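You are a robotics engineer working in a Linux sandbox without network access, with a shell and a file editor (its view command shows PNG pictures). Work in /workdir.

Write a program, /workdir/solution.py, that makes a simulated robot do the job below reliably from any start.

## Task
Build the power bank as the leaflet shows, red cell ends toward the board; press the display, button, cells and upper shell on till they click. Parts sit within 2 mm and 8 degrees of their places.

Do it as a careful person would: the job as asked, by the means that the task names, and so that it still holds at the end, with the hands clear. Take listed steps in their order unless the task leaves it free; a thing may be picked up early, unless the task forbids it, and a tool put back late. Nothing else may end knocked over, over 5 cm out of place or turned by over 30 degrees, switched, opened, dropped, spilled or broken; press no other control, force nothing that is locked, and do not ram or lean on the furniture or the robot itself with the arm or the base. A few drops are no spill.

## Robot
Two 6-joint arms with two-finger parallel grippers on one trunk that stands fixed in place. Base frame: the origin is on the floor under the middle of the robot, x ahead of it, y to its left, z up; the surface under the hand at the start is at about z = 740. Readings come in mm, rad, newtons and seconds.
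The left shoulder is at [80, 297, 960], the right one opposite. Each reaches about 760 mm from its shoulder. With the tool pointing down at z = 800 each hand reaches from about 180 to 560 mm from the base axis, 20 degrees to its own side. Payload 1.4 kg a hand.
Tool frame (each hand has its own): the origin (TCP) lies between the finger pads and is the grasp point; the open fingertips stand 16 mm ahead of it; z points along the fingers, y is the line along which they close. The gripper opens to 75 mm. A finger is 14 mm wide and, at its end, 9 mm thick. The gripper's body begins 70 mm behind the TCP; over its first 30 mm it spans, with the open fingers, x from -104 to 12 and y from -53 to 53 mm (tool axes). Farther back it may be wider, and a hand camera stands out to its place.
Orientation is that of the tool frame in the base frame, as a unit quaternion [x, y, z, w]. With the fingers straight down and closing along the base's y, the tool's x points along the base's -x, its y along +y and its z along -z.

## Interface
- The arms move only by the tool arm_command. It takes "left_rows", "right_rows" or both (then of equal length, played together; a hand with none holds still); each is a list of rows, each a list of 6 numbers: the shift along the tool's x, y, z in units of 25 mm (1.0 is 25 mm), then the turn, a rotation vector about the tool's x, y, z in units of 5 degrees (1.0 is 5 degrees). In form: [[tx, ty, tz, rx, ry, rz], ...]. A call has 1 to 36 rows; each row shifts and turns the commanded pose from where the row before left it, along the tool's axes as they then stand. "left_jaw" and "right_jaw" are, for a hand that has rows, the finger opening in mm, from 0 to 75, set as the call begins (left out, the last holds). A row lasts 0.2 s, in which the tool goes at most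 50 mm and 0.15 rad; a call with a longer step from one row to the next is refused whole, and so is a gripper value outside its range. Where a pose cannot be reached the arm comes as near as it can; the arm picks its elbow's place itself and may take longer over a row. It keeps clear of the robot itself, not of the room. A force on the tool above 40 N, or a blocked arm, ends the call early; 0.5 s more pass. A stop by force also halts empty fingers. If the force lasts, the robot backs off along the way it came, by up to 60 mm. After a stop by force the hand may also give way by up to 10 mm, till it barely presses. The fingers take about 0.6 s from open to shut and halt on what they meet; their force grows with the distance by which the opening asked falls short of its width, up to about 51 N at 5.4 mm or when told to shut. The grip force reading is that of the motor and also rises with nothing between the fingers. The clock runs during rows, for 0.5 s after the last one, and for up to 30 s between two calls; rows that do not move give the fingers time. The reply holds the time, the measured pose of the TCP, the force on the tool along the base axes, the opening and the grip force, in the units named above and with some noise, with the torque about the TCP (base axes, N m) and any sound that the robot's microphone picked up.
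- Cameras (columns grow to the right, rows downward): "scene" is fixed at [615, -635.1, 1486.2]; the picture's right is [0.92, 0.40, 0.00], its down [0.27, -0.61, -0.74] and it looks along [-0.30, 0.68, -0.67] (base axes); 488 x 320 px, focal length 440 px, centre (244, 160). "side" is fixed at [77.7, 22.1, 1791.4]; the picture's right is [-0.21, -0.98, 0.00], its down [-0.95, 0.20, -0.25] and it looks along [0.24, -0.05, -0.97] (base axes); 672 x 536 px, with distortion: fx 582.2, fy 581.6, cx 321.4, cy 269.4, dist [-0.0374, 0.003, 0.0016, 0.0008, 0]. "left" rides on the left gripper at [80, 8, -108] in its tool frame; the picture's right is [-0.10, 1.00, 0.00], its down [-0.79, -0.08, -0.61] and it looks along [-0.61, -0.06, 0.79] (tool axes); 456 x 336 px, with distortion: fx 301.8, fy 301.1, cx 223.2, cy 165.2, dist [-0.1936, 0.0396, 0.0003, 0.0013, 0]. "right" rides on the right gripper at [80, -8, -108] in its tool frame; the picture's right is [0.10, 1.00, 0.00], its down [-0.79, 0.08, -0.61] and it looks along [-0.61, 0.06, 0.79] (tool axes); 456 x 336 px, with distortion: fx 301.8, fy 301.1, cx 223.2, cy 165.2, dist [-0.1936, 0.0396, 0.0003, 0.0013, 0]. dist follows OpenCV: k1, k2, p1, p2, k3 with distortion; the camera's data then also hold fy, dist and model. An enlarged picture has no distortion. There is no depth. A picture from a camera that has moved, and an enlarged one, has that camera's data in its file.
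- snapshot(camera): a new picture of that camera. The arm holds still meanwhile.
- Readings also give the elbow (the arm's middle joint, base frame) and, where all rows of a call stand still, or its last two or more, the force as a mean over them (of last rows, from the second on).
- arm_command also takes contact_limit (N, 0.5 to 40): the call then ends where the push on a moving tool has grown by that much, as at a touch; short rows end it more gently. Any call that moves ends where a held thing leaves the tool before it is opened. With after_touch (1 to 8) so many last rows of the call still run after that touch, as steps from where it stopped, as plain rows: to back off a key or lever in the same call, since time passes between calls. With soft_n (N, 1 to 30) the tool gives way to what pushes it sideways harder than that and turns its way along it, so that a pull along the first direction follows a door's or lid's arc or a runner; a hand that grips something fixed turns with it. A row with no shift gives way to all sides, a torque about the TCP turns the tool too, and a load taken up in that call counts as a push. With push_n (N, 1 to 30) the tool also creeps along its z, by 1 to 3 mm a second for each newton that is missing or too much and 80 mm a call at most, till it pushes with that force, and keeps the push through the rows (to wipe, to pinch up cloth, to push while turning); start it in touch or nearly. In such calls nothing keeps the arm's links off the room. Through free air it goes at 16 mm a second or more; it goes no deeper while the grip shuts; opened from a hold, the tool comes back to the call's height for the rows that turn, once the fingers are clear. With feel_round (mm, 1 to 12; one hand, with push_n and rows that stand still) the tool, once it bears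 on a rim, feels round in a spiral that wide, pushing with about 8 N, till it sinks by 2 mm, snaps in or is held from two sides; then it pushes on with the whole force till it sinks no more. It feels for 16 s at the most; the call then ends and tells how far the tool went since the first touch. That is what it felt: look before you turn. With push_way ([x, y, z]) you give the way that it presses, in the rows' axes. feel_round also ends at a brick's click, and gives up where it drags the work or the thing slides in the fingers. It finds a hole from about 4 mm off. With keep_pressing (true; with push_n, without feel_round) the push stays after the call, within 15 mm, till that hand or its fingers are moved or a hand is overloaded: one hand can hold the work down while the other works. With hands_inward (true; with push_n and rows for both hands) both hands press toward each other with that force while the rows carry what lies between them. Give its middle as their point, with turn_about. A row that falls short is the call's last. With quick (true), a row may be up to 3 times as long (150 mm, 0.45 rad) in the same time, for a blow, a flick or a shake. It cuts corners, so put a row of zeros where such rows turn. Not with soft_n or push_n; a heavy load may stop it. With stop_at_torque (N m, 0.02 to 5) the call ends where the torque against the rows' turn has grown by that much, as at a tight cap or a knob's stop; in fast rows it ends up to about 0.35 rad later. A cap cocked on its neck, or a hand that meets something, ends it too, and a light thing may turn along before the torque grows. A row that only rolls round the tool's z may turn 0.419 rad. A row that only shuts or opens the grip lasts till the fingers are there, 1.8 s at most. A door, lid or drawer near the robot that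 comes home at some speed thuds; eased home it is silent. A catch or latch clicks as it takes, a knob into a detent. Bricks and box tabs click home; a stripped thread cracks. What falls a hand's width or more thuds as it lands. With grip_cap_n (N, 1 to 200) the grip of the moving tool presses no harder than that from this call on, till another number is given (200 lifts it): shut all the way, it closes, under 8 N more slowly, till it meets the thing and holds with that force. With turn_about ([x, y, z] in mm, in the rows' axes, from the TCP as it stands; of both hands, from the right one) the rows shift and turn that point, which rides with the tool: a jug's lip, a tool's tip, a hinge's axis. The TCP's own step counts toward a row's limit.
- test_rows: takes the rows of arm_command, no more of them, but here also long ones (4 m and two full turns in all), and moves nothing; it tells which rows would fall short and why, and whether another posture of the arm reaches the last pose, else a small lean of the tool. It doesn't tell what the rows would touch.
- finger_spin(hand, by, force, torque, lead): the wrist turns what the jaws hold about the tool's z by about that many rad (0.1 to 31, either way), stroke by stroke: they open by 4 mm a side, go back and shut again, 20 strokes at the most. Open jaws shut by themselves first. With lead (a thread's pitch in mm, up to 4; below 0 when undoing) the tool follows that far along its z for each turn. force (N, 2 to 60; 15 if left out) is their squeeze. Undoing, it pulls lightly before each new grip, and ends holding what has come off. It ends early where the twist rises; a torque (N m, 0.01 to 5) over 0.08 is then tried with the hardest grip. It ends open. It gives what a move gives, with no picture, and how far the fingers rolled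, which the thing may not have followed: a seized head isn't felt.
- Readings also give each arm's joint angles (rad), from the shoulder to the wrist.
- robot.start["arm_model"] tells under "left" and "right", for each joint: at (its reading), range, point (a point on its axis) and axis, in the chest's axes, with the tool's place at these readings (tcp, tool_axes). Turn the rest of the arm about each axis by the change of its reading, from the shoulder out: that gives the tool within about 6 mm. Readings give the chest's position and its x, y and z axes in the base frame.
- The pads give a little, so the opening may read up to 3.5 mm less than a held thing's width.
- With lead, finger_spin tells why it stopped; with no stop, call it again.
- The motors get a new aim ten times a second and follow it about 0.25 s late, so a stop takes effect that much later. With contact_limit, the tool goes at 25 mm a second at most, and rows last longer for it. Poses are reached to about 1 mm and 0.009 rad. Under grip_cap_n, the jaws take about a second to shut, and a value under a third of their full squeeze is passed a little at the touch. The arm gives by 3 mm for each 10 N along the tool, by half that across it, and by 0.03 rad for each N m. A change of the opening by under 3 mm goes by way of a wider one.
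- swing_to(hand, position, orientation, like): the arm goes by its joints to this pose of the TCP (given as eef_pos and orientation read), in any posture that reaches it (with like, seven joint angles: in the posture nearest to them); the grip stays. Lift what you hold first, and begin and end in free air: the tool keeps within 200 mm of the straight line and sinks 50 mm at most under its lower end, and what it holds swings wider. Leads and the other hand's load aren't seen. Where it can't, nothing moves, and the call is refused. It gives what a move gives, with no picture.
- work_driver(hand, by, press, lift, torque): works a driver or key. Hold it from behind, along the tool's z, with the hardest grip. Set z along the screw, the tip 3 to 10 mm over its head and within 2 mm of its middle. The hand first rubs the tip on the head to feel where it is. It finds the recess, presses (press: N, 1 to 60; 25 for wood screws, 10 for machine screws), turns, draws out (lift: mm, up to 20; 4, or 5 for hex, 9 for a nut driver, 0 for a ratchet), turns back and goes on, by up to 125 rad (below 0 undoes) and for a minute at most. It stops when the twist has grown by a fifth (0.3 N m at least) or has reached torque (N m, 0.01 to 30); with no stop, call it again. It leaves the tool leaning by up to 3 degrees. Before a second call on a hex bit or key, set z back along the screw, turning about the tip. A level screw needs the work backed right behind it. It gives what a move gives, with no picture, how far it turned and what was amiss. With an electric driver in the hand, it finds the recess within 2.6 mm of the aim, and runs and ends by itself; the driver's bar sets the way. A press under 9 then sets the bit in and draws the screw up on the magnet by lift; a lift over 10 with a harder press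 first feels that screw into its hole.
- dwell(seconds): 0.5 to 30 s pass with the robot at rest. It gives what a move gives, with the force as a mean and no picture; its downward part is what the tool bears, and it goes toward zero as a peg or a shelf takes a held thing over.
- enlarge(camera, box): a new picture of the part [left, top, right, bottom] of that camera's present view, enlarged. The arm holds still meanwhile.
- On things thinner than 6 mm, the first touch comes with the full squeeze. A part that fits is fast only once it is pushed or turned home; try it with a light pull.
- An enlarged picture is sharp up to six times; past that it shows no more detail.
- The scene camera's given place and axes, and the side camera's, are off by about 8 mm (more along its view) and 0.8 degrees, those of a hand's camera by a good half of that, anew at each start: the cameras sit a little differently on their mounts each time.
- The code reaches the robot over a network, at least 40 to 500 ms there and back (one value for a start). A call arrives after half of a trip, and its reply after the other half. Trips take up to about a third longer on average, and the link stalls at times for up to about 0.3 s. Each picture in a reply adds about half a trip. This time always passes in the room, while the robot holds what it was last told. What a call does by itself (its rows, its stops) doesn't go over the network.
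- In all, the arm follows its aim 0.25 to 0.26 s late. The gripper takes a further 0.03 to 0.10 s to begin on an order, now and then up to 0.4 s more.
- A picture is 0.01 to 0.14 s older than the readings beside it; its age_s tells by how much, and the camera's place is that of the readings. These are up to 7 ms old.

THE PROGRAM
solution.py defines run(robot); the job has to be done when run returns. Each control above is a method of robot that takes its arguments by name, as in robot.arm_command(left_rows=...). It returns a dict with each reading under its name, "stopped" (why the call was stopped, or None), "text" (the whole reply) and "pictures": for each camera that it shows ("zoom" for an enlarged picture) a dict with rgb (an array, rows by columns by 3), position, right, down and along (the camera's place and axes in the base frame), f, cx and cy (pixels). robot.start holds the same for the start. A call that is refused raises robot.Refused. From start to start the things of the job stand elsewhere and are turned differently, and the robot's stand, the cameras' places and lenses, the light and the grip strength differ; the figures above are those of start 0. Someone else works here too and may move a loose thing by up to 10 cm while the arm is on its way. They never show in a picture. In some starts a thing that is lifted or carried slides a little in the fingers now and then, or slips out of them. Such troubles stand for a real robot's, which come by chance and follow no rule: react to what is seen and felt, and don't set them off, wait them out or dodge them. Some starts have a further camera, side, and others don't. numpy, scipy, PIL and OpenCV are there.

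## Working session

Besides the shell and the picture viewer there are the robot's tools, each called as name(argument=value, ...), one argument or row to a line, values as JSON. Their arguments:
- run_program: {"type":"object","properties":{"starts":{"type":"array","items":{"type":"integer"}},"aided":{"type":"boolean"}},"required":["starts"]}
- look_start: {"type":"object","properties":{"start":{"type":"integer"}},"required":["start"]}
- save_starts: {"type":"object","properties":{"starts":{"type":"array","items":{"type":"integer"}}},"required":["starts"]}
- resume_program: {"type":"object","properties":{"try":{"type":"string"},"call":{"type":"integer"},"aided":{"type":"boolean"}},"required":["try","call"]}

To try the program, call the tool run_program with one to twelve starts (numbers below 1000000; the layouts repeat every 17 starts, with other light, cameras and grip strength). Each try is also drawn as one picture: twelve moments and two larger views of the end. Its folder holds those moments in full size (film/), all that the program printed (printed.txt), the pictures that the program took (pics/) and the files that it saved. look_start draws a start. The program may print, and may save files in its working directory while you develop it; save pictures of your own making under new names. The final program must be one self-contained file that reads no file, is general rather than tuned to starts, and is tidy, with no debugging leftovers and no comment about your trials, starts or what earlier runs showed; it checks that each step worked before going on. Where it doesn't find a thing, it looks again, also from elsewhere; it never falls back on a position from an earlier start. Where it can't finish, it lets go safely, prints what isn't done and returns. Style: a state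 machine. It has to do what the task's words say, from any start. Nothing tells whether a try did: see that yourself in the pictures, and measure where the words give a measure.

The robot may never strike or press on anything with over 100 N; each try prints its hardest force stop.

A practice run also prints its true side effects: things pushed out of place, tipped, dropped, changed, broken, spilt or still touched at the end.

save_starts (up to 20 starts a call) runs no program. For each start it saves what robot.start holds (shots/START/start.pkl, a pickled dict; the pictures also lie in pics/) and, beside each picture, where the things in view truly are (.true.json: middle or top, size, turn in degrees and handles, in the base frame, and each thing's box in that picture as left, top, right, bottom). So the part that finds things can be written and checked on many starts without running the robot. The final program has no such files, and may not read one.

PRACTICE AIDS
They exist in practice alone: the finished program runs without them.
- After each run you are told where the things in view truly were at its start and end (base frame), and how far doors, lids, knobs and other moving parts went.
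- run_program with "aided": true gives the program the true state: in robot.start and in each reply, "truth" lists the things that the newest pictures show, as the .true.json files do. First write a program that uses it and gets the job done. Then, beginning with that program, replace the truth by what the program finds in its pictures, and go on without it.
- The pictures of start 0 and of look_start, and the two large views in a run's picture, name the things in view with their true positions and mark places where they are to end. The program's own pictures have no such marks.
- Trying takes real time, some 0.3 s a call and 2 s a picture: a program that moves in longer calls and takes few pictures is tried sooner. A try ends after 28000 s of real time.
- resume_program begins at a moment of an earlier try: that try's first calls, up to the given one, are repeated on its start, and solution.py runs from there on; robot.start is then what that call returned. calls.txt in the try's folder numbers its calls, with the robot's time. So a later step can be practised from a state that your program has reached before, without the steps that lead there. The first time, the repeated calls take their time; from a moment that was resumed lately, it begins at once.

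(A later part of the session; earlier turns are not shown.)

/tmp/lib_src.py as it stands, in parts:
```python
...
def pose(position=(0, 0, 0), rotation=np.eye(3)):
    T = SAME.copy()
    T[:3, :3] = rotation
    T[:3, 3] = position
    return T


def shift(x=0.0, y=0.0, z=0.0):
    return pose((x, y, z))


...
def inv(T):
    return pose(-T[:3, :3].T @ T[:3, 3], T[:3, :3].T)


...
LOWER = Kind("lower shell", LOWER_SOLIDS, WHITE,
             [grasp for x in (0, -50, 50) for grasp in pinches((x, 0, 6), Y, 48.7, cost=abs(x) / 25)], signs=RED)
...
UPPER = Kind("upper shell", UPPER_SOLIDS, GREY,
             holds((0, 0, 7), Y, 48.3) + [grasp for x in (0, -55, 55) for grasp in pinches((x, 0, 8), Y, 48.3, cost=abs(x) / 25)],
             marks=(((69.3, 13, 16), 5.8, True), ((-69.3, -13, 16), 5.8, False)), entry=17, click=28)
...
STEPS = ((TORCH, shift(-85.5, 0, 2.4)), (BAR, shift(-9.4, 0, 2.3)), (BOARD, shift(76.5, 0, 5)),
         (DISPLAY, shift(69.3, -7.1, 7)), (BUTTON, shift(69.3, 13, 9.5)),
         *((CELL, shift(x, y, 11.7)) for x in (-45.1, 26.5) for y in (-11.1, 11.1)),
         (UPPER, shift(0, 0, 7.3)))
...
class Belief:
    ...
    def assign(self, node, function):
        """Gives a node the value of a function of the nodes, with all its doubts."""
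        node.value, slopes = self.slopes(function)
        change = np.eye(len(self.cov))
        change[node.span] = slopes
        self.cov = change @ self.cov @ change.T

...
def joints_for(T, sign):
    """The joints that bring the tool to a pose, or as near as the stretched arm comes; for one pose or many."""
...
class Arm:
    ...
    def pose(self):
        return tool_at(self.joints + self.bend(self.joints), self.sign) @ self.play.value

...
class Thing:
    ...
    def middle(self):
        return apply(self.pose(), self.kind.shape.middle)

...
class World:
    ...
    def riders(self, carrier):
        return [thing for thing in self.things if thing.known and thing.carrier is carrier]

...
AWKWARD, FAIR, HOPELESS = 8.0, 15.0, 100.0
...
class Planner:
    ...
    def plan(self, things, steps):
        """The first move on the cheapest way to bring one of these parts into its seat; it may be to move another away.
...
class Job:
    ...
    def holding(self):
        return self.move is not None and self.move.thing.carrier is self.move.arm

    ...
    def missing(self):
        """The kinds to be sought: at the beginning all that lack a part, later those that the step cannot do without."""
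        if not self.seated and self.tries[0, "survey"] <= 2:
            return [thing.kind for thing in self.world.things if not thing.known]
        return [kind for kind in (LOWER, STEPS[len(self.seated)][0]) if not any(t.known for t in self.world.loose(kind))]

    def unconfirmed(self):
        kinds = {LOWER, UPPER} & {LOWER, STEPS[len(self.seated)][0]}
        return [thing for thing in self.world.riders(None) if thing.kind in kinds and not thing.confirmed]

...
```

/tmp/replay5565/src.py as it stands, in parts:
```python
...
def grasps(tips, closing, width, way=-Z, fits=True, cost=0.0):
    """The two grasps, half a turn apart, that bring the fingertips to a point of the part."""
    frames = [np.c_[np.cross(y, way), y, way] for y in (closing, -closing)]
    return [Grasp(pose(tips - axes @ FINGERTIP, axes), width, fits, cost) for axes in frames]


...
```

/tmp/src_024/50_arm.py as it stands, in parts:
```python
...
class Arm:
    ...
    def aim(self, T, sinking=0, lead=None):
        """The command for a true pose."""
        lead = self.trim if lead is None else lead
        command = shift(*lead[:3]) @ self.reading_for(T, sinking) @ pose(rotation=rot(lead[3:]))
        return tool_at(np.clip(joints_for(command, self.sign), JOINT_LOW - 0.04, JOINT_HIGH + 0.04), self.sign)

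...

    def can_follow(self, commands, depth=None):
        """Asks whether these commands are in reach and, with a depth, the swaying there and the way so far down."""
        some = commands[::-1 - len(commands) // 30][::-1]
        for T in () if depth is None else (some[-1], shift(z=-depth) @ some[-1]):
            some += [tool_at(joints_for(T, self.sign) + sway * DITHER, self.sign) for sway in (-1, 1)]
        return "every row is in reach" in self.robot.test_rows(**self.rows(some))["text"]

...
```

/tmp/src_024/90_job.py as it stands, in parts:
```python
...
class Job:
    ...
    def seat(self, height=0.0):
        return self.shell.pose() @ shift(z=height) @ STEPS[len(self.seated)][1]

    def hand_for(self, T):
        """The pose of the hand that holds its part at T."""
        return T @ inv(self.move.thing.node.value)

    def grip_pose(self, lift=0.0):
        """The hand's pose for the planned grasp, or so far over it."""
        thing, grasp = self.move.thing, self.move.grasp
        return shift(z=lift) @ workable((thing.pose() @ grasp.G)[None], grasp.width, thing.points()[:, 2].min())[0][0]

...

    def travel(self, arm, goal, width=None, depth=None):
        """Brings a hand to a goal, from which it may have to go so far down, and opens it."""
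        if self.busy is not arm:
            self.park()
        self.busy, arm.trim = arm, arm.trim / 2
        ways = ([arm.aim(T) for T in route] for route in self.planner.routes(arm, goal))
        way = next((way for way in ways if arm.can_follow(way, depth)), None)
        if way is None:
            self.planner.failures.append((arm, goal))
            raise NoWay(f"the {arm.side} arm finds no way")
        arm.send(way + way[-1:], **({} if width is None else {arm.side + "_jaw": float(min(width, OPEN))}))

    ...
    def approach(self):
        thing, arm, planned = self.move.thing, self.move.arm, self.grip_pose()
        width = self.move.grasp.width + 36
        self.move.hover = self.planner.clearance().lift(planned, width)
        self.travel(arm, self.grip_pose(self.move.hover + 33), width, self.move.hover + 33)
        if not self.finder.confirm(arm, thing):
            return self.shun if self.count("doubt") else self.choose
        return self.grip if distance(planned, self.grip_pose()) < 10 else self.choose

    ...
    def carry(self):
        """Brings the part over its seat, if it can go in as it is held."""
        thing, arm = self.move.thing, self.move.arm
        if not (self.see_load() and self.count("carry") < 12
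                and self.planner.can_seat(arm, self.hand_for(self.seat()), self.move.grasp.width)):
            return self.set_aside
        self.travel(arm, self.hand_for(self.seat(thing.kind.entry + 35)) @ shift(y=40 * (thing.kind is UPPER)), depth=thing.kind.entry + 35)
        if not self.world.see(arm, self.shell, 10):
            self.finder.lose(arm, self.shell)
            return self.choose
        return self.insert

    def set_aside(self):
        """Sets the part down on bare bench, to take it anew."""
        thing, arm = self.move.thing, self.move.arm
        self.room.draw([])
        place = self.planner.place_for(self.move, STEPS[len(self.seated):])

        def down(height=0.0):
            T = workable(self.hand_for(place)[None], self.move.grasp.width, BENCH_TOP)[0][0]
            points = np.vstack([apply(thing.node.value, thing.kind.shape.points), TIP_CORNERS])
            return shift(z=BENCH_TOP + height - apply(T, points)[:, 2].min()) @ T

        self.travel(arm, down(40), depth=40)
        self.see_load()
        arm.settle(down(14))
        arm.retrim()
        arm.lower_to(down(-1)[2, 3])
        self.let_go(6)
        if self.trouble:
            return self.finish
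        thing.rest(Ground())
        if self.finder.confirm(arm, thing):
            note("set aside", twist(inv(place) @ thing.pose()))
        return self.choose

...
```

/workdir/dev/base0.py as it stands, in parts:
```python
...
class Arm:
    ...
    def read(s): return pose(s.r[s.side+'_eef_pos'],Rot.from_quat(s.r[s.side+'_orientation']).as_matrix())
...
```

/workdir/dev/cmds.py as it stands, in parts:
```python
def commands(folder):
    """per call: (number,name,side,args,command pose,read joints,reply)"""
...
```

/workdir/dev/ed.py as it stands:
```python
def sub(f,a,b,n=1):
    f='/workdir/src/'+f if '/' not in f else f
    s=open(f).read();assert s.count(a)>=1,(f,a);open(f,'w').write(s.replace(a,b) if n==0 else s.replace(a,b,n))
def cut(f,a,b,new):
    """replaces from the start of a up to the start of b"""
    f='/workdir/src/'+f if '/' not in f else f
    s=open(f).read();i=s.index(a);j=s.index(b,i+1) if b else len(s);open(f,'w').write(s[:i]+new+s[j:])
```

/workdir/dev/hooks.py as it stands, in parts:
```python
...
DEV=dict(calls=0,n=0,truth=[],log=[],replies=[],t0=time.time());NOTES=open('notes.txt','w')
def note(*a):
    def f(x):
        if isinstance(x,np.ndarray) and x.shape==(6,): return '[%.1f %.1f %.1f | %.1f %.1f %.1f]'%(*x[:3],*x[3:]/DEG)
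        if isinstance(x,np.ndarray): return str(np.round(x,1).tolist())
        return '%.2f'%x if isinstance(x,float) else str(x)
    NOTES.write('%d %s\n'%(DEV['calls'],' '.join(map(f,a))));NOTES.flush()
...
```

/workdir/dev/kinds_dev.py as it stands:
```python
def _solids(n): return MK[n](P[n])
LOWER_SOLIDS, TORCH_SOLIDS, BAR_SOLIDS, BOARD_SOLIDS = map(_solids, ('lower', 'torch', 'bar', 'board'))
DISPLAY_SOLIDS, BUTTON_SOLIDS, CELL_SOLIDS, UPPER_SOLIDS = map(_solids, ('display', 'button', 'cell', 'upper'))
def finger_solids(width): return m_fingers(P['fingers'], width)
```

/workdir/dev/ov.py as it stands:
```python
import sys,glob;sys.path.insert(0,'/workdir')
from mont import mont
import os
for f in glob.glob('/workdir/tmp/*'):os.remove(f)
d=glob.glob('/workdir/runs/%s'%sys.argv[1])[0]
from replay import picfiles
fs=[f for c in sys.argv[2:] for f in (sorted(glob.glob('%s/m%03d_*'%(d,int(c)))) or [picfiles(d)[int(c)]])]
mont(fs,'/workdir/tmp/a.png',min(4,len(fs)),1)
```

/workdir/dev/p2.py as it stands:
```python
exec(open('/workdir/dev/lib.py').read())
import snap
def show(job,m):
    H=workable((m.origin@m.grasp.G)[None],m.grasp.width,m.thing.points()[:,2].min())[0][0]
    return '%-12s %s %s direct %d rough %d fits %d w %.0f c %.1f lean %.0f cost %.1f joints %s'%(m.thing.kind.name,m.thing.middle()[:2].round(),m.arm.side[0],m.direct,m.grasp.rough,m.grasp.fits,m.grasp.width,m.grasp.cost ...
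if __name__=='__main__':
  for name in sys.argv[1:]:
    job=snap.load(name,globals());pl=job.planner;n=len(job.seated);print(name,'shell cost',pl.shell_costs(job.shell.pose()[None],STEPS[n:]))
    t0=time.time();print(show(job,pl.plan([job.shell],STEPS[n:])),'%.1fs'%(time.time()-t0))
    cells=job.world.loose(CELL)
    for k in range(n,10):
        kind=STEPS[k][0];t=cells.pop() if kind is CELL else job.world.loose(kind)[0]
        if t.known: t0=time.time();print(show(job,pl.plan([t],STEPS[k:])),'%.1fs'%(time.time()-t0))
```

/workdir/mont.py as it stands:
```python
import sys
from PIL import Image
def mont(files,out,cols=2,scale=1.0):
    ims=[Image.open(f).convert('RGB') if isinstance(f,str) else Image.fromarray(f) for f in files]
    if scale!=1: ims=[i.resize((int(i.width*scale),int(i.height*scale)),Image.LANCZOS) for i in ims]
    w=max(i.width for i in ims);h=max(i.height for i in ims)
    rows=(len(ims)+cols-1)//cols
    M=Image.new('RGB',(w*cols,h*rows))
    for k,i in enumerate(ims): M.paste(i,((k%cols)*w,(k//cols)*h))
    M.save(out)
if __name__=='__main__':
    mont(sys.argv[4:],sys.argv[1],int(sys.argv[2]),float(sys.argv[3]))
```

```bash
cd /workdir; sed -i -E "s/(sub|cut)\('([0-9]+_[a-z]+)'/\1('\2.py'/" /tmp/e.py; python3 /tmp/e.py; cd dev; python3 ov.py 024_start89 623 625 627; grep -n "cell" ../runs/024_start89/notes.txt | head -24 | cut -c1-150
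```

```text
8:12   rec cell True 0.85 0.62 57 0.98 [582.4, -91.3, 744.8] [-0.0, -0.0, -1.0]
9:13   rec cell True 0.85 0.67 61 0.97 [581.6, -91.2, 745.5] [-0.0, -0.0, -1.0]
10:13   see cell 0.67 61 [-0.7 4.0 -3.7 | 0.0 -0.6 0.6]
11:14   rec cell False 0.91 0.94 28 0.13 [271.5, -16.8, 748.4] [-0.0, -0.0, -1.0]
12:15   rec cell False 0.94 0.94 28 0.15 [271.2, -17.0, 749.0] [-0.0, -0.0, -1.0]
13:16   rec cell True 0.93 0.99 98 1.00 [509.0, 209.0, 750.0] [-0.0, -0.0, -1.0]
14:16   see cell 0.99 98 [-0.8 1.6 0.8 | -1.3 -0.9 -0.8]
15:17   rec cell False 0.13 0.37 29 0.88 [305.1, 121.4, 748.3] [-0.0, -0.0, -1.0]
16:18   rec cell False 0.76 0.63 28 0.60 [702.1, 50.2, 748.2] [-0.0, -0.0, -1.0]
17:19   rec cell False 0.04 0.39 38 0.97 [335.0, 150.2, 748.3] [-0.0, -0.0, -1.0]
29:32   see cell 0.95 111 [0.5 0.0 -1.8 | 0.1 0.3 -0.0]
33:36   rec cell False 0.01 0.40 40 0.96 [244.3, 55.4, 749.1] [-0.0, -0.0, -1.0]
34:37   rec cell True 0.93 0.94 80 1.00 [273.7, -27.8, 747.6] [-0.0, -0.0, -1.0]
35:37   see cell 0.94 80 [-0.5 0.3 -1.6 | -0.8 0.1 -1.9]
37:43   see cell 0.85 90 [0.3 2.4 -3.3 | -0.3 2.7 3.5]
38:44   see cell 0.91 125 [-0.0 1.9 -0.2 | 0.1 -0.0 0.1]
43:48   rec cell True 0.84 0.91 86 1.00 [701.5, 32.0, 748.4] [-0.0, -0.0, -1.0]
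44:48   see cell 0.91 86 [-0.4 0.4 -0.8 | -0.2 2.1 -3.7]
46:54   see cell 0.84 97 [0.5 1.4 0.2 | 0.0 0.4 0.7]
50:64   see cell 0.82 74 [0.2 -0.8 -2.2 | 0.1 -0.9 1.7]
57:74   see cell 0.82 113 [0.8 -1.6 -2.5 | -0.2 0.2 -0.0]
61:81   see cell 0.92 100 [-1.0 0.9 -2.0 | -0.1 -0.8 -1.0]
64:87   see cell 0.93 115 [-1.0 -0.6 -0.4 | -0.1 -0.2 0.1]
70:88 THING cell [594.5, -105.0, 749.9] -107.80 [-0.0, -0.0, -1.0]
```

View /workdir/tmp/a.png

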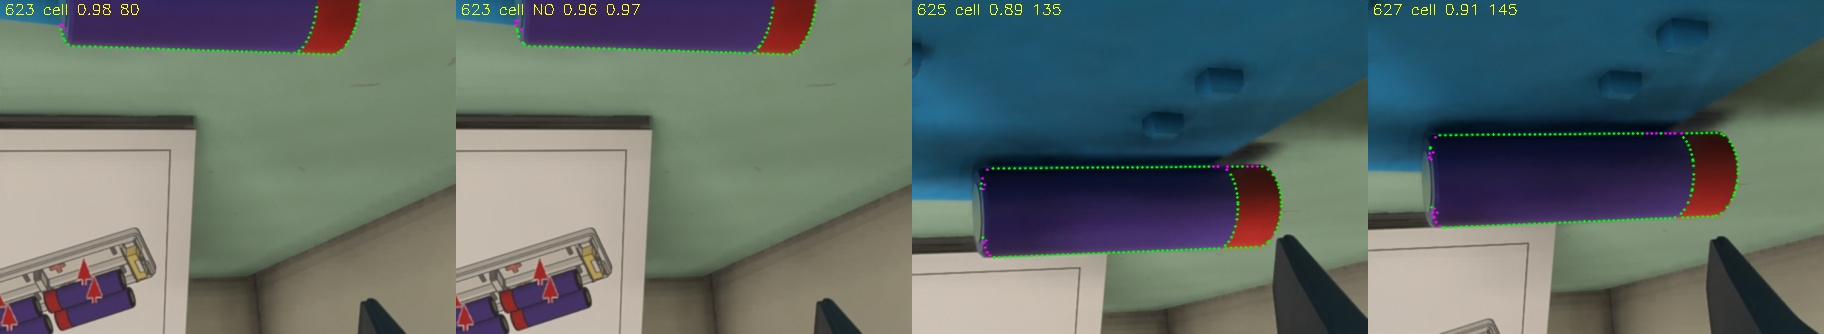

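```bash
cd /workdir; cat > /tmp/e.py <<'E'
exec(open('/workdir/dev/ed.py').read())
sub('50_arm.py','''    def can_follow(self, commands, depth=None):
        """Asks whether these commands are in reach and, with a depth, the swaying there and the way so far down."""
        some = commands[::-1 - len(commands) // 30][::-1]
        for T in () if depth is None else (some[-1], shift(z=-depth) @ some[-1]):
''','''    def can_follow(self, commands, onward=None):
        """Asks whether these commands are in reach and, with a pose to go on to, the way there and the swaying on it."""
        some = commands[::-1 - len(commands) // 30][::-1]
        for T in () if onward is None else (some[-1], self.aim(onward)):
''')
sub('90_job.py','''    def travel(self, arm, goal, width=None, depth=None):
        """Brings a hand to a goal, from which it may have to go so far down, and opens it."""''','''    def travel(self, arm, goal, width=None, onward=None):
        """Brings a hand to a goal, from which it may have to go on to another pose, and opens it."""''')
sub('90_job.py','arm.can_follow(way, depth)','arm.can_follow(way, onward)')
sub('90_job.py','self.travel(arm, self.grip_pose(self.move.hover + 33), width, self.move.hover + 33)','self.travel(arm, self.grip_pose(self.move.hover) @ shift(z=-33), width, planned)')
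sub('90_job.py','''        self.travel(arm, self.hand_for(self.seat(thing.kind.entry + 35)) @ shift(y=40 * (thing.kind is UPPER)), depth=thing.kind.entry + 35)
''','''        over = self.hand_for(self.seat(thing.kind.entry + 35)) @ shift(y=40 * (thing.kind is UPPER))
        self.travel(arm, over, onward=self.hand_for(self.seat()))
''')
sub('90_job.py','self.travel(arm, down(40), depth=40)','self.travel(arm, down(40), onward=down())')
E
python3 /tmp/e.py; cd dev; sed -i 's/        if t.known: t0/        if t.known and (t.middle()[0]>640 or len(sys.argv)<3): t0/' p2.py; python3 p2.py 024_start91_124 024_start89_634 023_start72_105 019_start6_end 023_start75_127 019_start15_end | grep -v lower
```

```text
024_start91_124 shell cost [3.5]
torch        [718. 128.] l direct 0 rough 1 fits 0 w 29 c 3.7 lean 54 cost 27.0 joints [0.9  0.01 0.07] 13.3s
contact bar  [713.   6.] r direct 0 rough 1 fits 0 w 11 c 6.8 lean 54 cost 45.6 joints [0.68 0.11 0.  ] 12.5s
cell         [645. -56.] r direct 0 rough 0 fits 0 w 65 c 0.5 lean 45 cost 13.4 joints [ 1.11  0.12 -0.13] 1.9s
cell         [688. 217.] l direct 0 rough 1 fits 0 w 33 c 2.4 lean 47 cost 14.8 joints [1.12 0.18 0.46] 9.1s
024_start89_634 shell cost [1.04]
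display      [658. -84.] r direct 0 rough 0 fits 0 w 22 c 0.0 lean 52 cost 13.4 joints [1.08 0.08 0.46] 2.4s
cell         [713.  34.] l direct 0 rough 1 fits 0 w 64 c 7.8 lean 54 cost 52.0 joints [ 0.64  0.16 -0.15] 11.4s
upper shell  [672. 194.] l direct 0 rough 0 fits 0 w 48 c 2.2 lean 45 cost 12.0 joints [ 1.49 -0.01  0.4 ] 3.3s
023_start72_105 shell cost [1.66]
display      [661. -77.] r direct 0 rough 1 fits 0 w 24 c 2.5 lean 47 cost 15.8 joints [1.   0.15 0.26] 13.5s
cell         [717.  40.] l direct 0 rough 1 fits 0 w 64 c 11.0 lean 54 cost 53.4 joints [ 0.68  0.14 -0.15] 11.8s
upper shell  [676. 202.] l direct 0 rough 0 fits 0 w 48 c 2.2 lean 45 cost 11.8 joints [1.46 0.01 0.42] 3.4s
019_start6_end shell cost [3.5]
torch        [710. 127.] l direct 0 rough 1 fits 0 w 28 c 3.7 lean 54 cost 25.6 joints [ 0.98 -0.04  0.07] 13.9s
contact bar  [706.   5.] r direct 0 rough 1 fits 0 w 6 c 3.1 lean 54 cost 37.5 joints [0.72 0.09 0.08] 13.1s
cell         [680. 215.] l direct 0 rough 1 fits 0 w 32 c 2.4 lean 47 cost 14.7 joints [1.19 0.14 0.47] 9.6s
023_start75_127 shell cost [5.77]
cell         [696. 148.] l direct 0 rough 1 fits 0 w 23 c 1.6 lean 52 cost 22.8 joints [1.08 0.08 0.43] 11.1s
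019_start15_end shell cost [1.3]
contact bar  [705. -36.] r direct 0 rough 1 fits 0 w 13 c 3.9 lean 54 cost 27.7 joints [ 0.89  0.02 -0.15] 12.5s
```

```bash
cd /workdir; cat dev/hooks.py; cat dev/replay.py; cat dev/build.py
```

```text
# ---- development hooks ----
import pickle, time, os, traceback
NAMES={'white lower shell':LOWER,'black contact bar':BAR,'yellow torch module':TORCH,'green charger board':BOARD,'blue charge display':DISPLAY,'red button cap':BUTTON,'purple cell':CELL,'grey upper shell':UPPER}
DEV=dict(calls=0,n=0,truth=[],log=[],replies=[],t0=time.time());NOTES=open('notes.txt','w')
def note(*a):
    def f(x):
        if isinstance(x,np.ndarray) and x.shape==(6,): return '[%.1f %.1f %.1f | %.1f %.1f %.1f]'%(*x[:3],*x[3:]/DEG)
        if isinstance(x,np.ndarray): return str(np.round(x,1).tolist())
        return '%.2f'%x if isinstance(x,float) else str(x)
    NOTES.write('%d %s\n'%(DEV['calls'],' '.join(map(f,a))));NOTES.flush()
class Proxy:
    def __init__(s,robot): s.robot=robot;s.start=robot.start;s.Refused=robot.Refused;DEV['truth']=robot.start.get('truth',[])
    def __getattr__(s,name):
        def call(**k):
            if DEV['calls']>DEV.get('cap',1100): raise RuntimeError('call cap')
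            try: r=getattr(s.robot,name)(**k)
            except s.Refused as e:
                DEV['calls']+=1;DEV['replies'].append(('refused',k,str(e)));note('REFUSED',name,str(e)[:200]);raise
            DEV['calls']+=1
            DEV['replies'].append((name,k,dict(r,pictures={c:{a:b for a,b in p.items() if a!='rgb'} for c,p in r.get('pictures',{}).items()})))
            if r.get('truth'):DEV['truth']=r['truth']
            extra=[l for l in r['text'].split('\n') if l and not l.startswith(('left_','right_','time_s','chest','left joints','right joints','truth','head pan','stops so far'))]
            if extra and name!='enlarge' and 'every row is in' not in r['text'] or any('heard' in l for l in extra):note('REPLY',r.get('stopped'),[l[:150] for l in extra])
            return r
        return call
def overlay(pic,items,others=(),text=''):
    im=np.clip(pic.rgb,0,255).astype('u1')
    for shape,T in items:
        o=find_outline(pic,shape,T,others)
        if not len(o.points): continue
        off,cl=find_edges(pic,o,3)
        for p,a,c in zip(o.pixels,off,cl):
            cv2.circle(im,tuple(int(round(v*16)) for v in p),12,(0,255,0) if abs(a)<1.3 and c>.15 else (255,0,255),-1,cv2.LINE_AA,4)
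    cv2.putText(im,text,(4,14),0,0.5,(255,255,0),1)
    return im
def save_overlay(picture,shape,T,others,name,text):
    DEV['n']+=1;cv2.imwrite('m%03d_%d_%s.jpg'%(DEV['calls'],DEV['n'],name[:3]),overlay(picture,[(shape,T)],others,'%d %s %s'%(DEV['calls'],name,text))[...,::-1])
def record(world,arm,thing,picture,fit,ok,what):
    DEV['log'].append(dict(call=DEV['calls'],what=what,kind=thing.kind.name,ok=ok,support=fit.support,side=arm.side,balance=arm.balance,f=picture.f,centre=picture.centre,eye=picture.eye,T=fit.T,width=arm.width,hand=arm.pose(),me=world.things.index(thing),
        seated=[world.things.index(t) for t in world.seated.values()],
        things=[(t.kind.name,t.pose(),'arm' if isinstance(t.carrier,Arm) else 'shell' if t.carrier else None) if t.known else None for t in world.things]))
_fit=fit_shape
def fit_shape(picture,shape,T,prior,spread,others=(),*a,**k):
    f=_fit(picture,shape,T,prior,spread,others,*a,**k);DEV['fit']=(f,shape,others,prior);DEV['fits']=DEV.get('fits',[])[-3:]+[f];return f
_take=World.take_in
def take_in(self,arm,thing,picture,fit):
    f,shape,others,prior=DEV['fit']
    save_overlay(picture,shape,fit.T,others,thing.kind.name,'%.2f %d'%(fit.support,fit.count));record(self,arm,thing,picture,fit,True,'take')
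    note('  see',thing.kind.name,fit.support,fit.count,twist(inv(prior)@fit.T))
    _take(self,arm,thing,picture,fit)
World.take_in=take_in
_measure=World.measure
def measure(self,arm,thing,picture,*a,**k):
    ok=_measure(self,arm,thing,picture,*a,**k)
    if not ok:
        f,shape,others,prior=DEV['fit'];f=max(DEV['fits'][-2:],key=lambda f:f.support)
        save_overlay(picture,shape,f.T,others,thing.kind.name,'FAIL %.2f %d'%(f.support,f.count));record(self,arm,thing,picture,f,False,'measure')
        note('UNSEEN',thing.kind.name,f.support,f.count,twist(inv(prior)@f.T))
    return ok
World.measure=measure
_rec=recognise
def recognise(picture,kind,shape,point,others,tumbled=False):
    m=_rec(picture,kind,shape,point,others,tumbled)
    note('  rec',kind.name+'*'*tumbled,m.sure(),float(m.likeness),m.fit.support,m.fit.count,float(m.in_view),apply(m.fit.T,shape.middle),kind.face_down(m.fit.T))
    if not m.sure() and m.likeness>-1: save_overlay(picture,shape,m.fit.T,others,kind.name,'NO %.2f %.2f'%(m.likeness,m.fit.support))
    return m
_choose=Job.choose
def choose(self):
    if not DEV.get('listed') and self.room.drawn and not self.missing():
        DEV['listed']=True
        for t in self.world.things: note('THING',t.kind.name,*((t.middle(),heading(t.pose()[:3,0])/DEG,t.kind.face_down(t.pose())) if t.known else ['MISSING']))
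        if DEV.get('survey_only'): return None
    return _choose(self)
Job.choose=choose
def run(robot):
    job=Job(Proxy(robot));DEV['job']=job
    try: job.run()
    except Exception: note(traceback.format_exc());print('CRASH',traceback.format_exc()[-300:])
    finally:
        for a in job.world.arms: note(a.side,'offsets',(a.offsets.value*1000).round().tolist(),'sag',a.sag.value*1000)
        note('real time',time.time()-DEV['t0']);pickle.dump(DEV['log'],open('log.pkl','wb'));pickle.dump((robot.start,DEV['replies']),open('replies.pkl','wb'))
"""replay(folder): runs that folder's solution.py (or given source) on its recorded replies; returns its globals."""
import pickle,os,sys,glob,numpy as np
from PIL import Image
def picfiles(folder):
    start,R=pickle.load(open(folder+'/replies.pkl','rb'));fs=sorted((f for f in glob.glob(folder+'/pics/*.png') if not os.path.basename(f).startswith('000')),key=lambda f:int(os.path.basename(f).split('_')[0]))
    return dict(zip([n for n,x in enumerate(R,1) if x[0] in('enlarge','snapshot')],fs))
TMP='/tmp/replay%d'%os.getpid()
class Done(BaseException): pass
class Replay:
    class Refused(Exception): pass
    def __init__(s,folder,upto=None):
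        s.folder=os.path.abspath(folder);s.start,s.replies=pickle.load(open(folder+'/replies.pkl','rb'));s.n=0;s.files=picfiles(s.folder);s.upto=upto or len(s.replies)
    def __getattr__(s,name):
        def call(**k):
            if s.n>=s.upto: raise Done()
            was,args,r=s.replies[s.n];s.n+=1
            if was=='refused': raise s.Refused(r)
            if was!=name: print('diverged at',s.n,was,name);raise Done()
            r=dict(r,pictures={c:dict(p,rgb=np.array(Image.open(s.files[s.n]).convert('RGB'))) for c,p in r['pictures'].items()})
            return r
        return call
def replay(folder,upto=None,source=None):
    robot=Replay(folder,upto);src=source or open(folder+'/solution.py').read();here=os.getcwd();os.makedirs(TMP,exist_ok=True);os.chdir(TMP)
    open(TMP+'/src.py','w').write(src);G={'__name__':'builtins'};exec(compile(src,TMP+'/src.py','exec'),G)
    try: G['run'](robot)
    except Done: pass
    finally: os.chdir(here)
    return G
"""build.py [extra files]: src + dev models + extras -> solution.py"""
import glob,sys,json,os
def source(extras=()):
    out=''
    for f in sorted(glob.glob('/workdir/src/*.py')):
        if f.endswith('23_kinds.py') and not os.path.exists('/workdir/src/22_models.py'):
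            out+=open('/workdir/dev/params.py').read()+'\nfor _k,_v in %r.items(): P[_k].update({a:b for a,b in _v.items() if a in P[_k]})\n'%json.load(open('/workdir/dev/P.json'))+open('/workdir/dev/kinds_dev.py').read()
        out+=open(f).read()
    for f in extras: out+='\n'+open(f).read()
    return out
if __name__=='__main__':
    s=source(sys.argv[1:]).rstrip('\n')+'\n';compile(s,'solution.py','exec');open('/workdir/solution.py','w').write(s)
```

```bash
cd /workdir; cat > dev/far.py <<'E'
# ---- fetch only the far parts ----
_choose2=Job.choose
def choose2(self):
    if self.missing() or not self.room.drawn or self.holding() or self.unconfirmed() and self.tries[0,'study']<2: return _choose2(self)
    def R(t): return min(np.linalg.norm(t.middle()[:2]-(60,s*300)) for s in (1,-1))
    far=[t for t in self.world.riders(None) if R(t)>DEV.get('R',625) and t.kind not in (LOWER,UPPER) and self.tries[0,id(t)]<5]
    if not far: return self.finish
    thing=min(far,key=R);self.tries[0,id(thing)]+=1
    steps=STEPS[[k for k,_ in STEPS].index(thing.kind):]
    self.move=self.planner.plan([thing],steps);self.move.direct=False
    g=self.move.grasp
    note("MOVE", self.move.thing.kind.name, self.move.arm.side, "r" if g.rough else self.move.thing.kind.grasps.index(g), self.move.direct, self.move.cost)
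    note('  plan',thing.middle(),'w %.0f c %.1f'%(g.width,g.cost),joints_for(self.grip_pose(),self.move.arm.sign)*100)
    if self.move.cost>HOPELESS: self.tries[0,id(thing)]=9;return self.choose
    thing=self.move.thing
    alike = inv(thing.pose()) @ self.move.origin
    self.world.belief.assign(thing.node, lambda: thing.node.value @ alike)
    return self.approach
Job.choose=choose2
_aside=Job.set_aside
def aside(self):
    keep=globals()['STEPS'];globals()['STEPS']=keep[[k for k,_ in keep].index(self.move.thing.kind):]
    try: return _aside(self)
    finally: globals()['STEPS']=keep
Job.set_aside=aside
E
python3 dev/build.py dev/hooks.py dev/far.py
```

```text
(no output)
```

run_program(
  starts=[89,91,106,108,117],
)

```text
start 89: the program ran to its end; ended at 299 s after 164 calls; force stops 0; side effects: none; picture: runs/025_start89/film.png
truly, at the start (base frame, mm): white lower shell middle [429.0, 41.0, 747.0], turned -131.0 degrees; black contact bar middle [477.0, -11.0, 751.0], turned 106.0 degrees; yellow torch module middle [300.0, -179.0, 748.0], turned 48.0 degrees; green charger board middle [458.0, -85.0, 747.0], turned -76.0 degrees; blue charge display middle [649.0, -68.0, 747.0], turned 169.0 degrees; red button cap middle [360.0, -63.0, 748.0], turned 35.0 degrees; purple cell middle [503.0, 203.0, 749.0], turned 100.0 degrees; purple cell middle [700.0, 50.0, 752.0], turned 51.0 degrees; purple cell middle [588.0, -96.0, 752.0], turned -108.0 degrees; purple cell middle [273.0, -24.0, 749.0], turned 87.0 degrees; grey upper shell middle [657.0, 209.0, 748.0], turned 147.0 degrees; red banana plug middle [213.0, -324.0, 745.0], turned -135.0 degrees; red test lead middle [113.0, -269.0, 743.0]; red banana plug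 middle [168.0, -369.0, 745.0], turned -135.0 degrees; leaflet middle [721.0, -208.0, 873.0], turned -129.0 degrees
truly, at the end (base frame, mm): white lower shell middle [429.0, 41.0, 747.0], turned -131.0 degrees; black contact bar middle [477.0, -11.0, 751.0], turned 106.0 degrees; yellow torch module middle [300.0, -179.0, 748.0], turned 48.0 degrees; green charger board middle [458.0, -85.0, 747.0], turned -76.0 degrees; blue charge display middle [337.0, -109.0, 747.0], turned -89.0 degrees; red button cap middle [360.0, -63.0, 748.0], turned 35.0 degrees; purple cell middle [503.0, 203.0, 749.0], turned 100.0 degrees; purple cell middle [327.0, 54.0, 749.0], turned -89.0 degrees; purple cell middle [588.0, -96.0, 752.0], turned -108.0 degrees; purple cell middle [273.0, -24.0, 749.0], turned 87.0 degrees; grey upper shell middle [657.0, 209.0, 748.0], turned 147.0 degrees; red banana plug middle [213.0, -324.0, 745.0], turned -135.0 degrees; red banana plug middle [168.0, -369.0, 745.0], turned -135.0 degrees
The power bank is built.

start 91: the program ran to its end; ended at 450 s after 232 calls; force stops 0; side effects: none; picture: runs/025_start91/film.png
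truly, at the start (base frame, mm): white lower shell middle [436.0, 67.0, 747.0], turned 90.0 degrees; black contact bar middle [701.0, 23.0, 750.0], turned -71.0 degrees; yellow torch module middle [703.0, 143.0, 748.0], turned -48.0 degrees; green charger board middle [524.0, -189.0, 744.0], turned 149.0 degrees; blue charge display middle [498.0, -98.0, 747.0], turned 129.0 degrees; red button cap middle [604.0, 210.0, 751.0], turned 13.0 degrees; purple cell middle [478.0, 252.0, 749.0], turned -17.0 degrees; purple cell middle [638.0, -42.0, 752.0], turned -57.0 degrees; purple cell middle [670.0, 230.0, 752.0], turned -51.0 degrees; purple cell middle [522.0, 68.0, 751.0], turned 47.0 degrees; grey upper shell middle [513.0, 384.0, 748.0], turned 34.0 degrees; red test lead middle [470.0, -360.0, 743.0]; red banana plug middle [580.0, -392.0, 745.0], turned -90.0 degrees; black banana plug middle [580.0, -458.0, 745.0], turned -90.0 degrees; red banana plug middle [580.0, -328.0, 745.0], turned -90.0 degrees
truly, at the end (base frame, mm): white lower shell middle [436.0, 67.0, 747.0], turned 90.0 degrees; black contact bar middle [376.0, 139.0, 748.0], turned 2.0 degrees; yellow torch module middle [378.0, -66.0, 749.0], turned -59.0 degrees; green charger board middle [524.0, -189.0, 744.0], turned 149.0 degrees; blue charge display middle [498.0, -98.0, 747.0], turned 129.0 degrees; red button cap middle [604.0, 210.0, 751.0], turned 13.0 degrees; purple cell middle [478.0, 252.0, 749.0], turned -17.0 degrees; purple cell middle [395.0, -191.0, 749.0], turned -59.0 degrees; purple cell middle [392.0, 234.0, 749.0], turned -88.0 degrees; purple cell middle [522.0, 68.0, 751.0], turned 47.0 degrees; grey upper shell middle [513.0, 384.0, 748.0], turned 34.0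 degrees
The power bank is built.

start 106: the program ran to its end; ended at 271 s after 149 calls; force stops 0; side effects: none; picture: runs/025_start106/film.png
truly, at the start (base frame, mm): white lower shell middle [429.0, 41.0, 747.0], turned -131.0 degrees; black contact bar middle [477.0, -11.0, 751.0], turned 106.0 degrees; yellow torch module middle [300.0, -179.0, 748.0], turned 48.0 degrees; green charger board middle [458.0, -85.0, 747.0], turned -76.0 degrees; blue charge display middle [649.0, -68.0, 747.0], turned 169.0 degrees; red button cap middle [360.0, -63.0, 748.0], turned 35.0 degrees; purple cell middle [503.0, 203.0, 749.0], turned 100.0 degrees; purple cell middle [700.0, 50.0, 752.0], turned 51.0 degrees; purple cell middle [588.0, -96.0, 752.0], turned -108.0 degrees; purple cell middle [273.0, -24.0, 749.0], turned 87.0 degrees; grey upper shell middle [657.0, 209.0, 748.0], turned 147.0 degrees; red banana plug middle [213.0, -324.0, 745.0], turned -135.0 degrees; red test lead middle [113.0, -269.0, 743.0]; red banana plug middle [168.0, -369.0, 745.0], turned -135.0 degrees; leaflet middle [721.0, -208.0, 873.0], turned -129.0 degrees
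truly, at the end (base frame, mm): white lower shell middle [429.0, 41.0, 747.0], turned -131.0 degrees; black contact bar middle [477.0, -11.0, 751.0], turned 106.0 degrees; yellow torch module middle [300.0, -179.0, 748.0], turned 48.0 degrees; green charger board middle [458.0, -85.0, 747.0], turned -76.0 degrees; blue charge display middle [334.0, -113.0, 747.0], turned -139.0 degrees; red button cap middle [360.0, -63.0, 748.0], turned 35.0 degrees; purple cell middle [503.0, 203.0, 749.0], turned 100.0 degrees; purple cell middle [700.0, 50.0, 752.0], turned 51.0 degrees; purple cell middle [588.0, -96.0, 752.0], turned -108.0 degrees; purple cell middle [273.0, -24.0, 749.0], turned 87.0 degrees; grey upper shell middle [657.0, 209.0, 748.0], turned 147.0 degrees; red banana plug middle [213.0, -324.0, 745.0], turned -135.0 degrees; red banana plug middle [168.0, -369.0, 745.0], turned -135.0 degrees
The power bank is built.

start 108: the program ran to its end; ended at 430 s after 228 calls; force stops 0; side effects: none; picture: runs/025_start108/film.png
truly, at the start (base frame, mm): white lower shell middle [436.0, 66.0, 747.0], turned 90.0 degrees; black contact bar middle [701.0, 23.0, 750.0], turned -71.0 degrees; yellow torch module middle [704.0, 142.0, 748.0], turned -48.0 degrees; green charger board middle [524.0, -189.0, 744.0], turned 149.0 degrees; blue charge display middle [498.0, -99.0, 747.0], turned 129.0 degrees; red button cap middle [604.0, 209.0, 751.0], turned 13.0 degrees; purple cell middle [478.0, 252.0, 749.0], turned -17.0 degrees; purple cell middle [638.0, -42.0, 752.0], turned -57.0 degrees; purple cell middle [670.0, 230.0, 752.0], turned -51.0 degrees; purple cell middle [522.0, 68.0, 751.0], turned 47.0 degrees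; grey upper shell middle [513.0, 384.0, 748.0], turned 34.0 degrees; red test lead middle [470.0, -360.0, 743.0]; red banana plug middle [579.0, -392.0, 745.0], turned -90.0 degrees; black banana plug middle [580.0, -458.0, 745.0], turned -90.0 degrees; red banana plug middle [579.0, -328.0, 745.0], turned -90.0 degrees
truly, at the end (base frame, mm): white lower shell middle [436.0, 66.0, 747.0], turned 90.0 degrees; black contact bar middle [386.0, -62.0, 748.0], turned -118.0 degrees; yellow torch module middle [379.0, -122.0, 749.0], turned -59.0 degrees; green charger board middle [524.0, -189.0, 744.0], turned 149.0 degrees; blue charge display middle [498.0, -99.0, 747.0], turned 129.0 degrees; red button cap middle [604.0, 209.0, 751.0], turned 13.0 degrees; purple cell middle [478.0, 252.0, 749.0], turned -17.0 degrees; purple cell middle [396.0, -198.0, 749.0], turned -59.0 degrees; purple cell middle [402.0, 233.0, 749.0], turned -88.0 degrees; purple cell middle [522.0, 68.0, 751.0], turned 47.0 degrees; grey upper shell middle [513.0, 384.0, 748.0], turned 34.0 degrees
The power bank is built.

start 117: the program ran to its end; ended at 174 s after 124 calls; force stops 0; side effects: none; picture: runs/025_start117/film.png
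truly, at the start (base frame, mm): white lower shell middle [491.0, 150.0, 747.0], turned 85.0 degrees; black contact bar middle [704.0, -41.0, 750.0], turned -45.0 degrees; yellow torch module middle [489.0, 2.0, 748.0], turned -134.0 degrees; green charger board middle [606.0, 48.0, 747.0], turned -80.0 degrees; blue charge display middle [595.0, 142.0, 750.0], turned 130.0 degrees; red button cap middle [639.0, 110.0, 751.0], turned -109.0 degrees; purple cell middle [547.0, 432.0, 749.0], turned -97.0 degrees; purple cell middle [503.0, -78.0, 749.0], turned -13.0 degrees; purple cell middle [393.0, 276.0, 749.0], turned 41.0 degrees; purple cell middle [409.0, 191.0, 749.0], turned 74.0 degrees; grey upper shell middle [412.0, 424.0, 748.0], turned 118.0 degrees; red test lead middle [470.0, -310.0, 743.0]; red banana plug middle [579.0, -342.0, 745.0], turned -90.0 degrees; black banana plug middle [580.0, -408.0, 745.0], turned -90.0 degrees; red banana plug middle [579.0, -278.0, 745.0], turned -90.0 degrees
truly, at the end (base frame, mm): white lower shell middle [491.0, 150.0, 747.0], turned 85.0 degrees; black contact bar middle [385.0, 74.0, 748.0], turned -88.0 degrees; yellow torch module middle [489.0, 2.0, 748.0], turned -134.0 degrees; green charger board middle [606.0, 48.0, 747.0], turned -80.0 degrees; blue charge display middle [595.0, 142.0, 750.0], turned 130.0 degrees; red button cap middle [639.0, 110.0, 751.0], turned -109.0 degrees; purple cell middle [547.0, 432.0, 749.0], turned -97.0 degrees; purple cell middle [503.0, -78.0, 749.0], turned -13.0 degrees; purple cell middle [393.0, 276.0, 749.0], turned 41.0 degrees; purple cell middle [409.0, 191.0, 749.0], turned 74.0 degrees; grey upper shell middle [412.0, 424.0, 748.0], turned 118.0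 degrees; red test lead middle [470.0, -310.0, 743.0]
The power bank is built.
```

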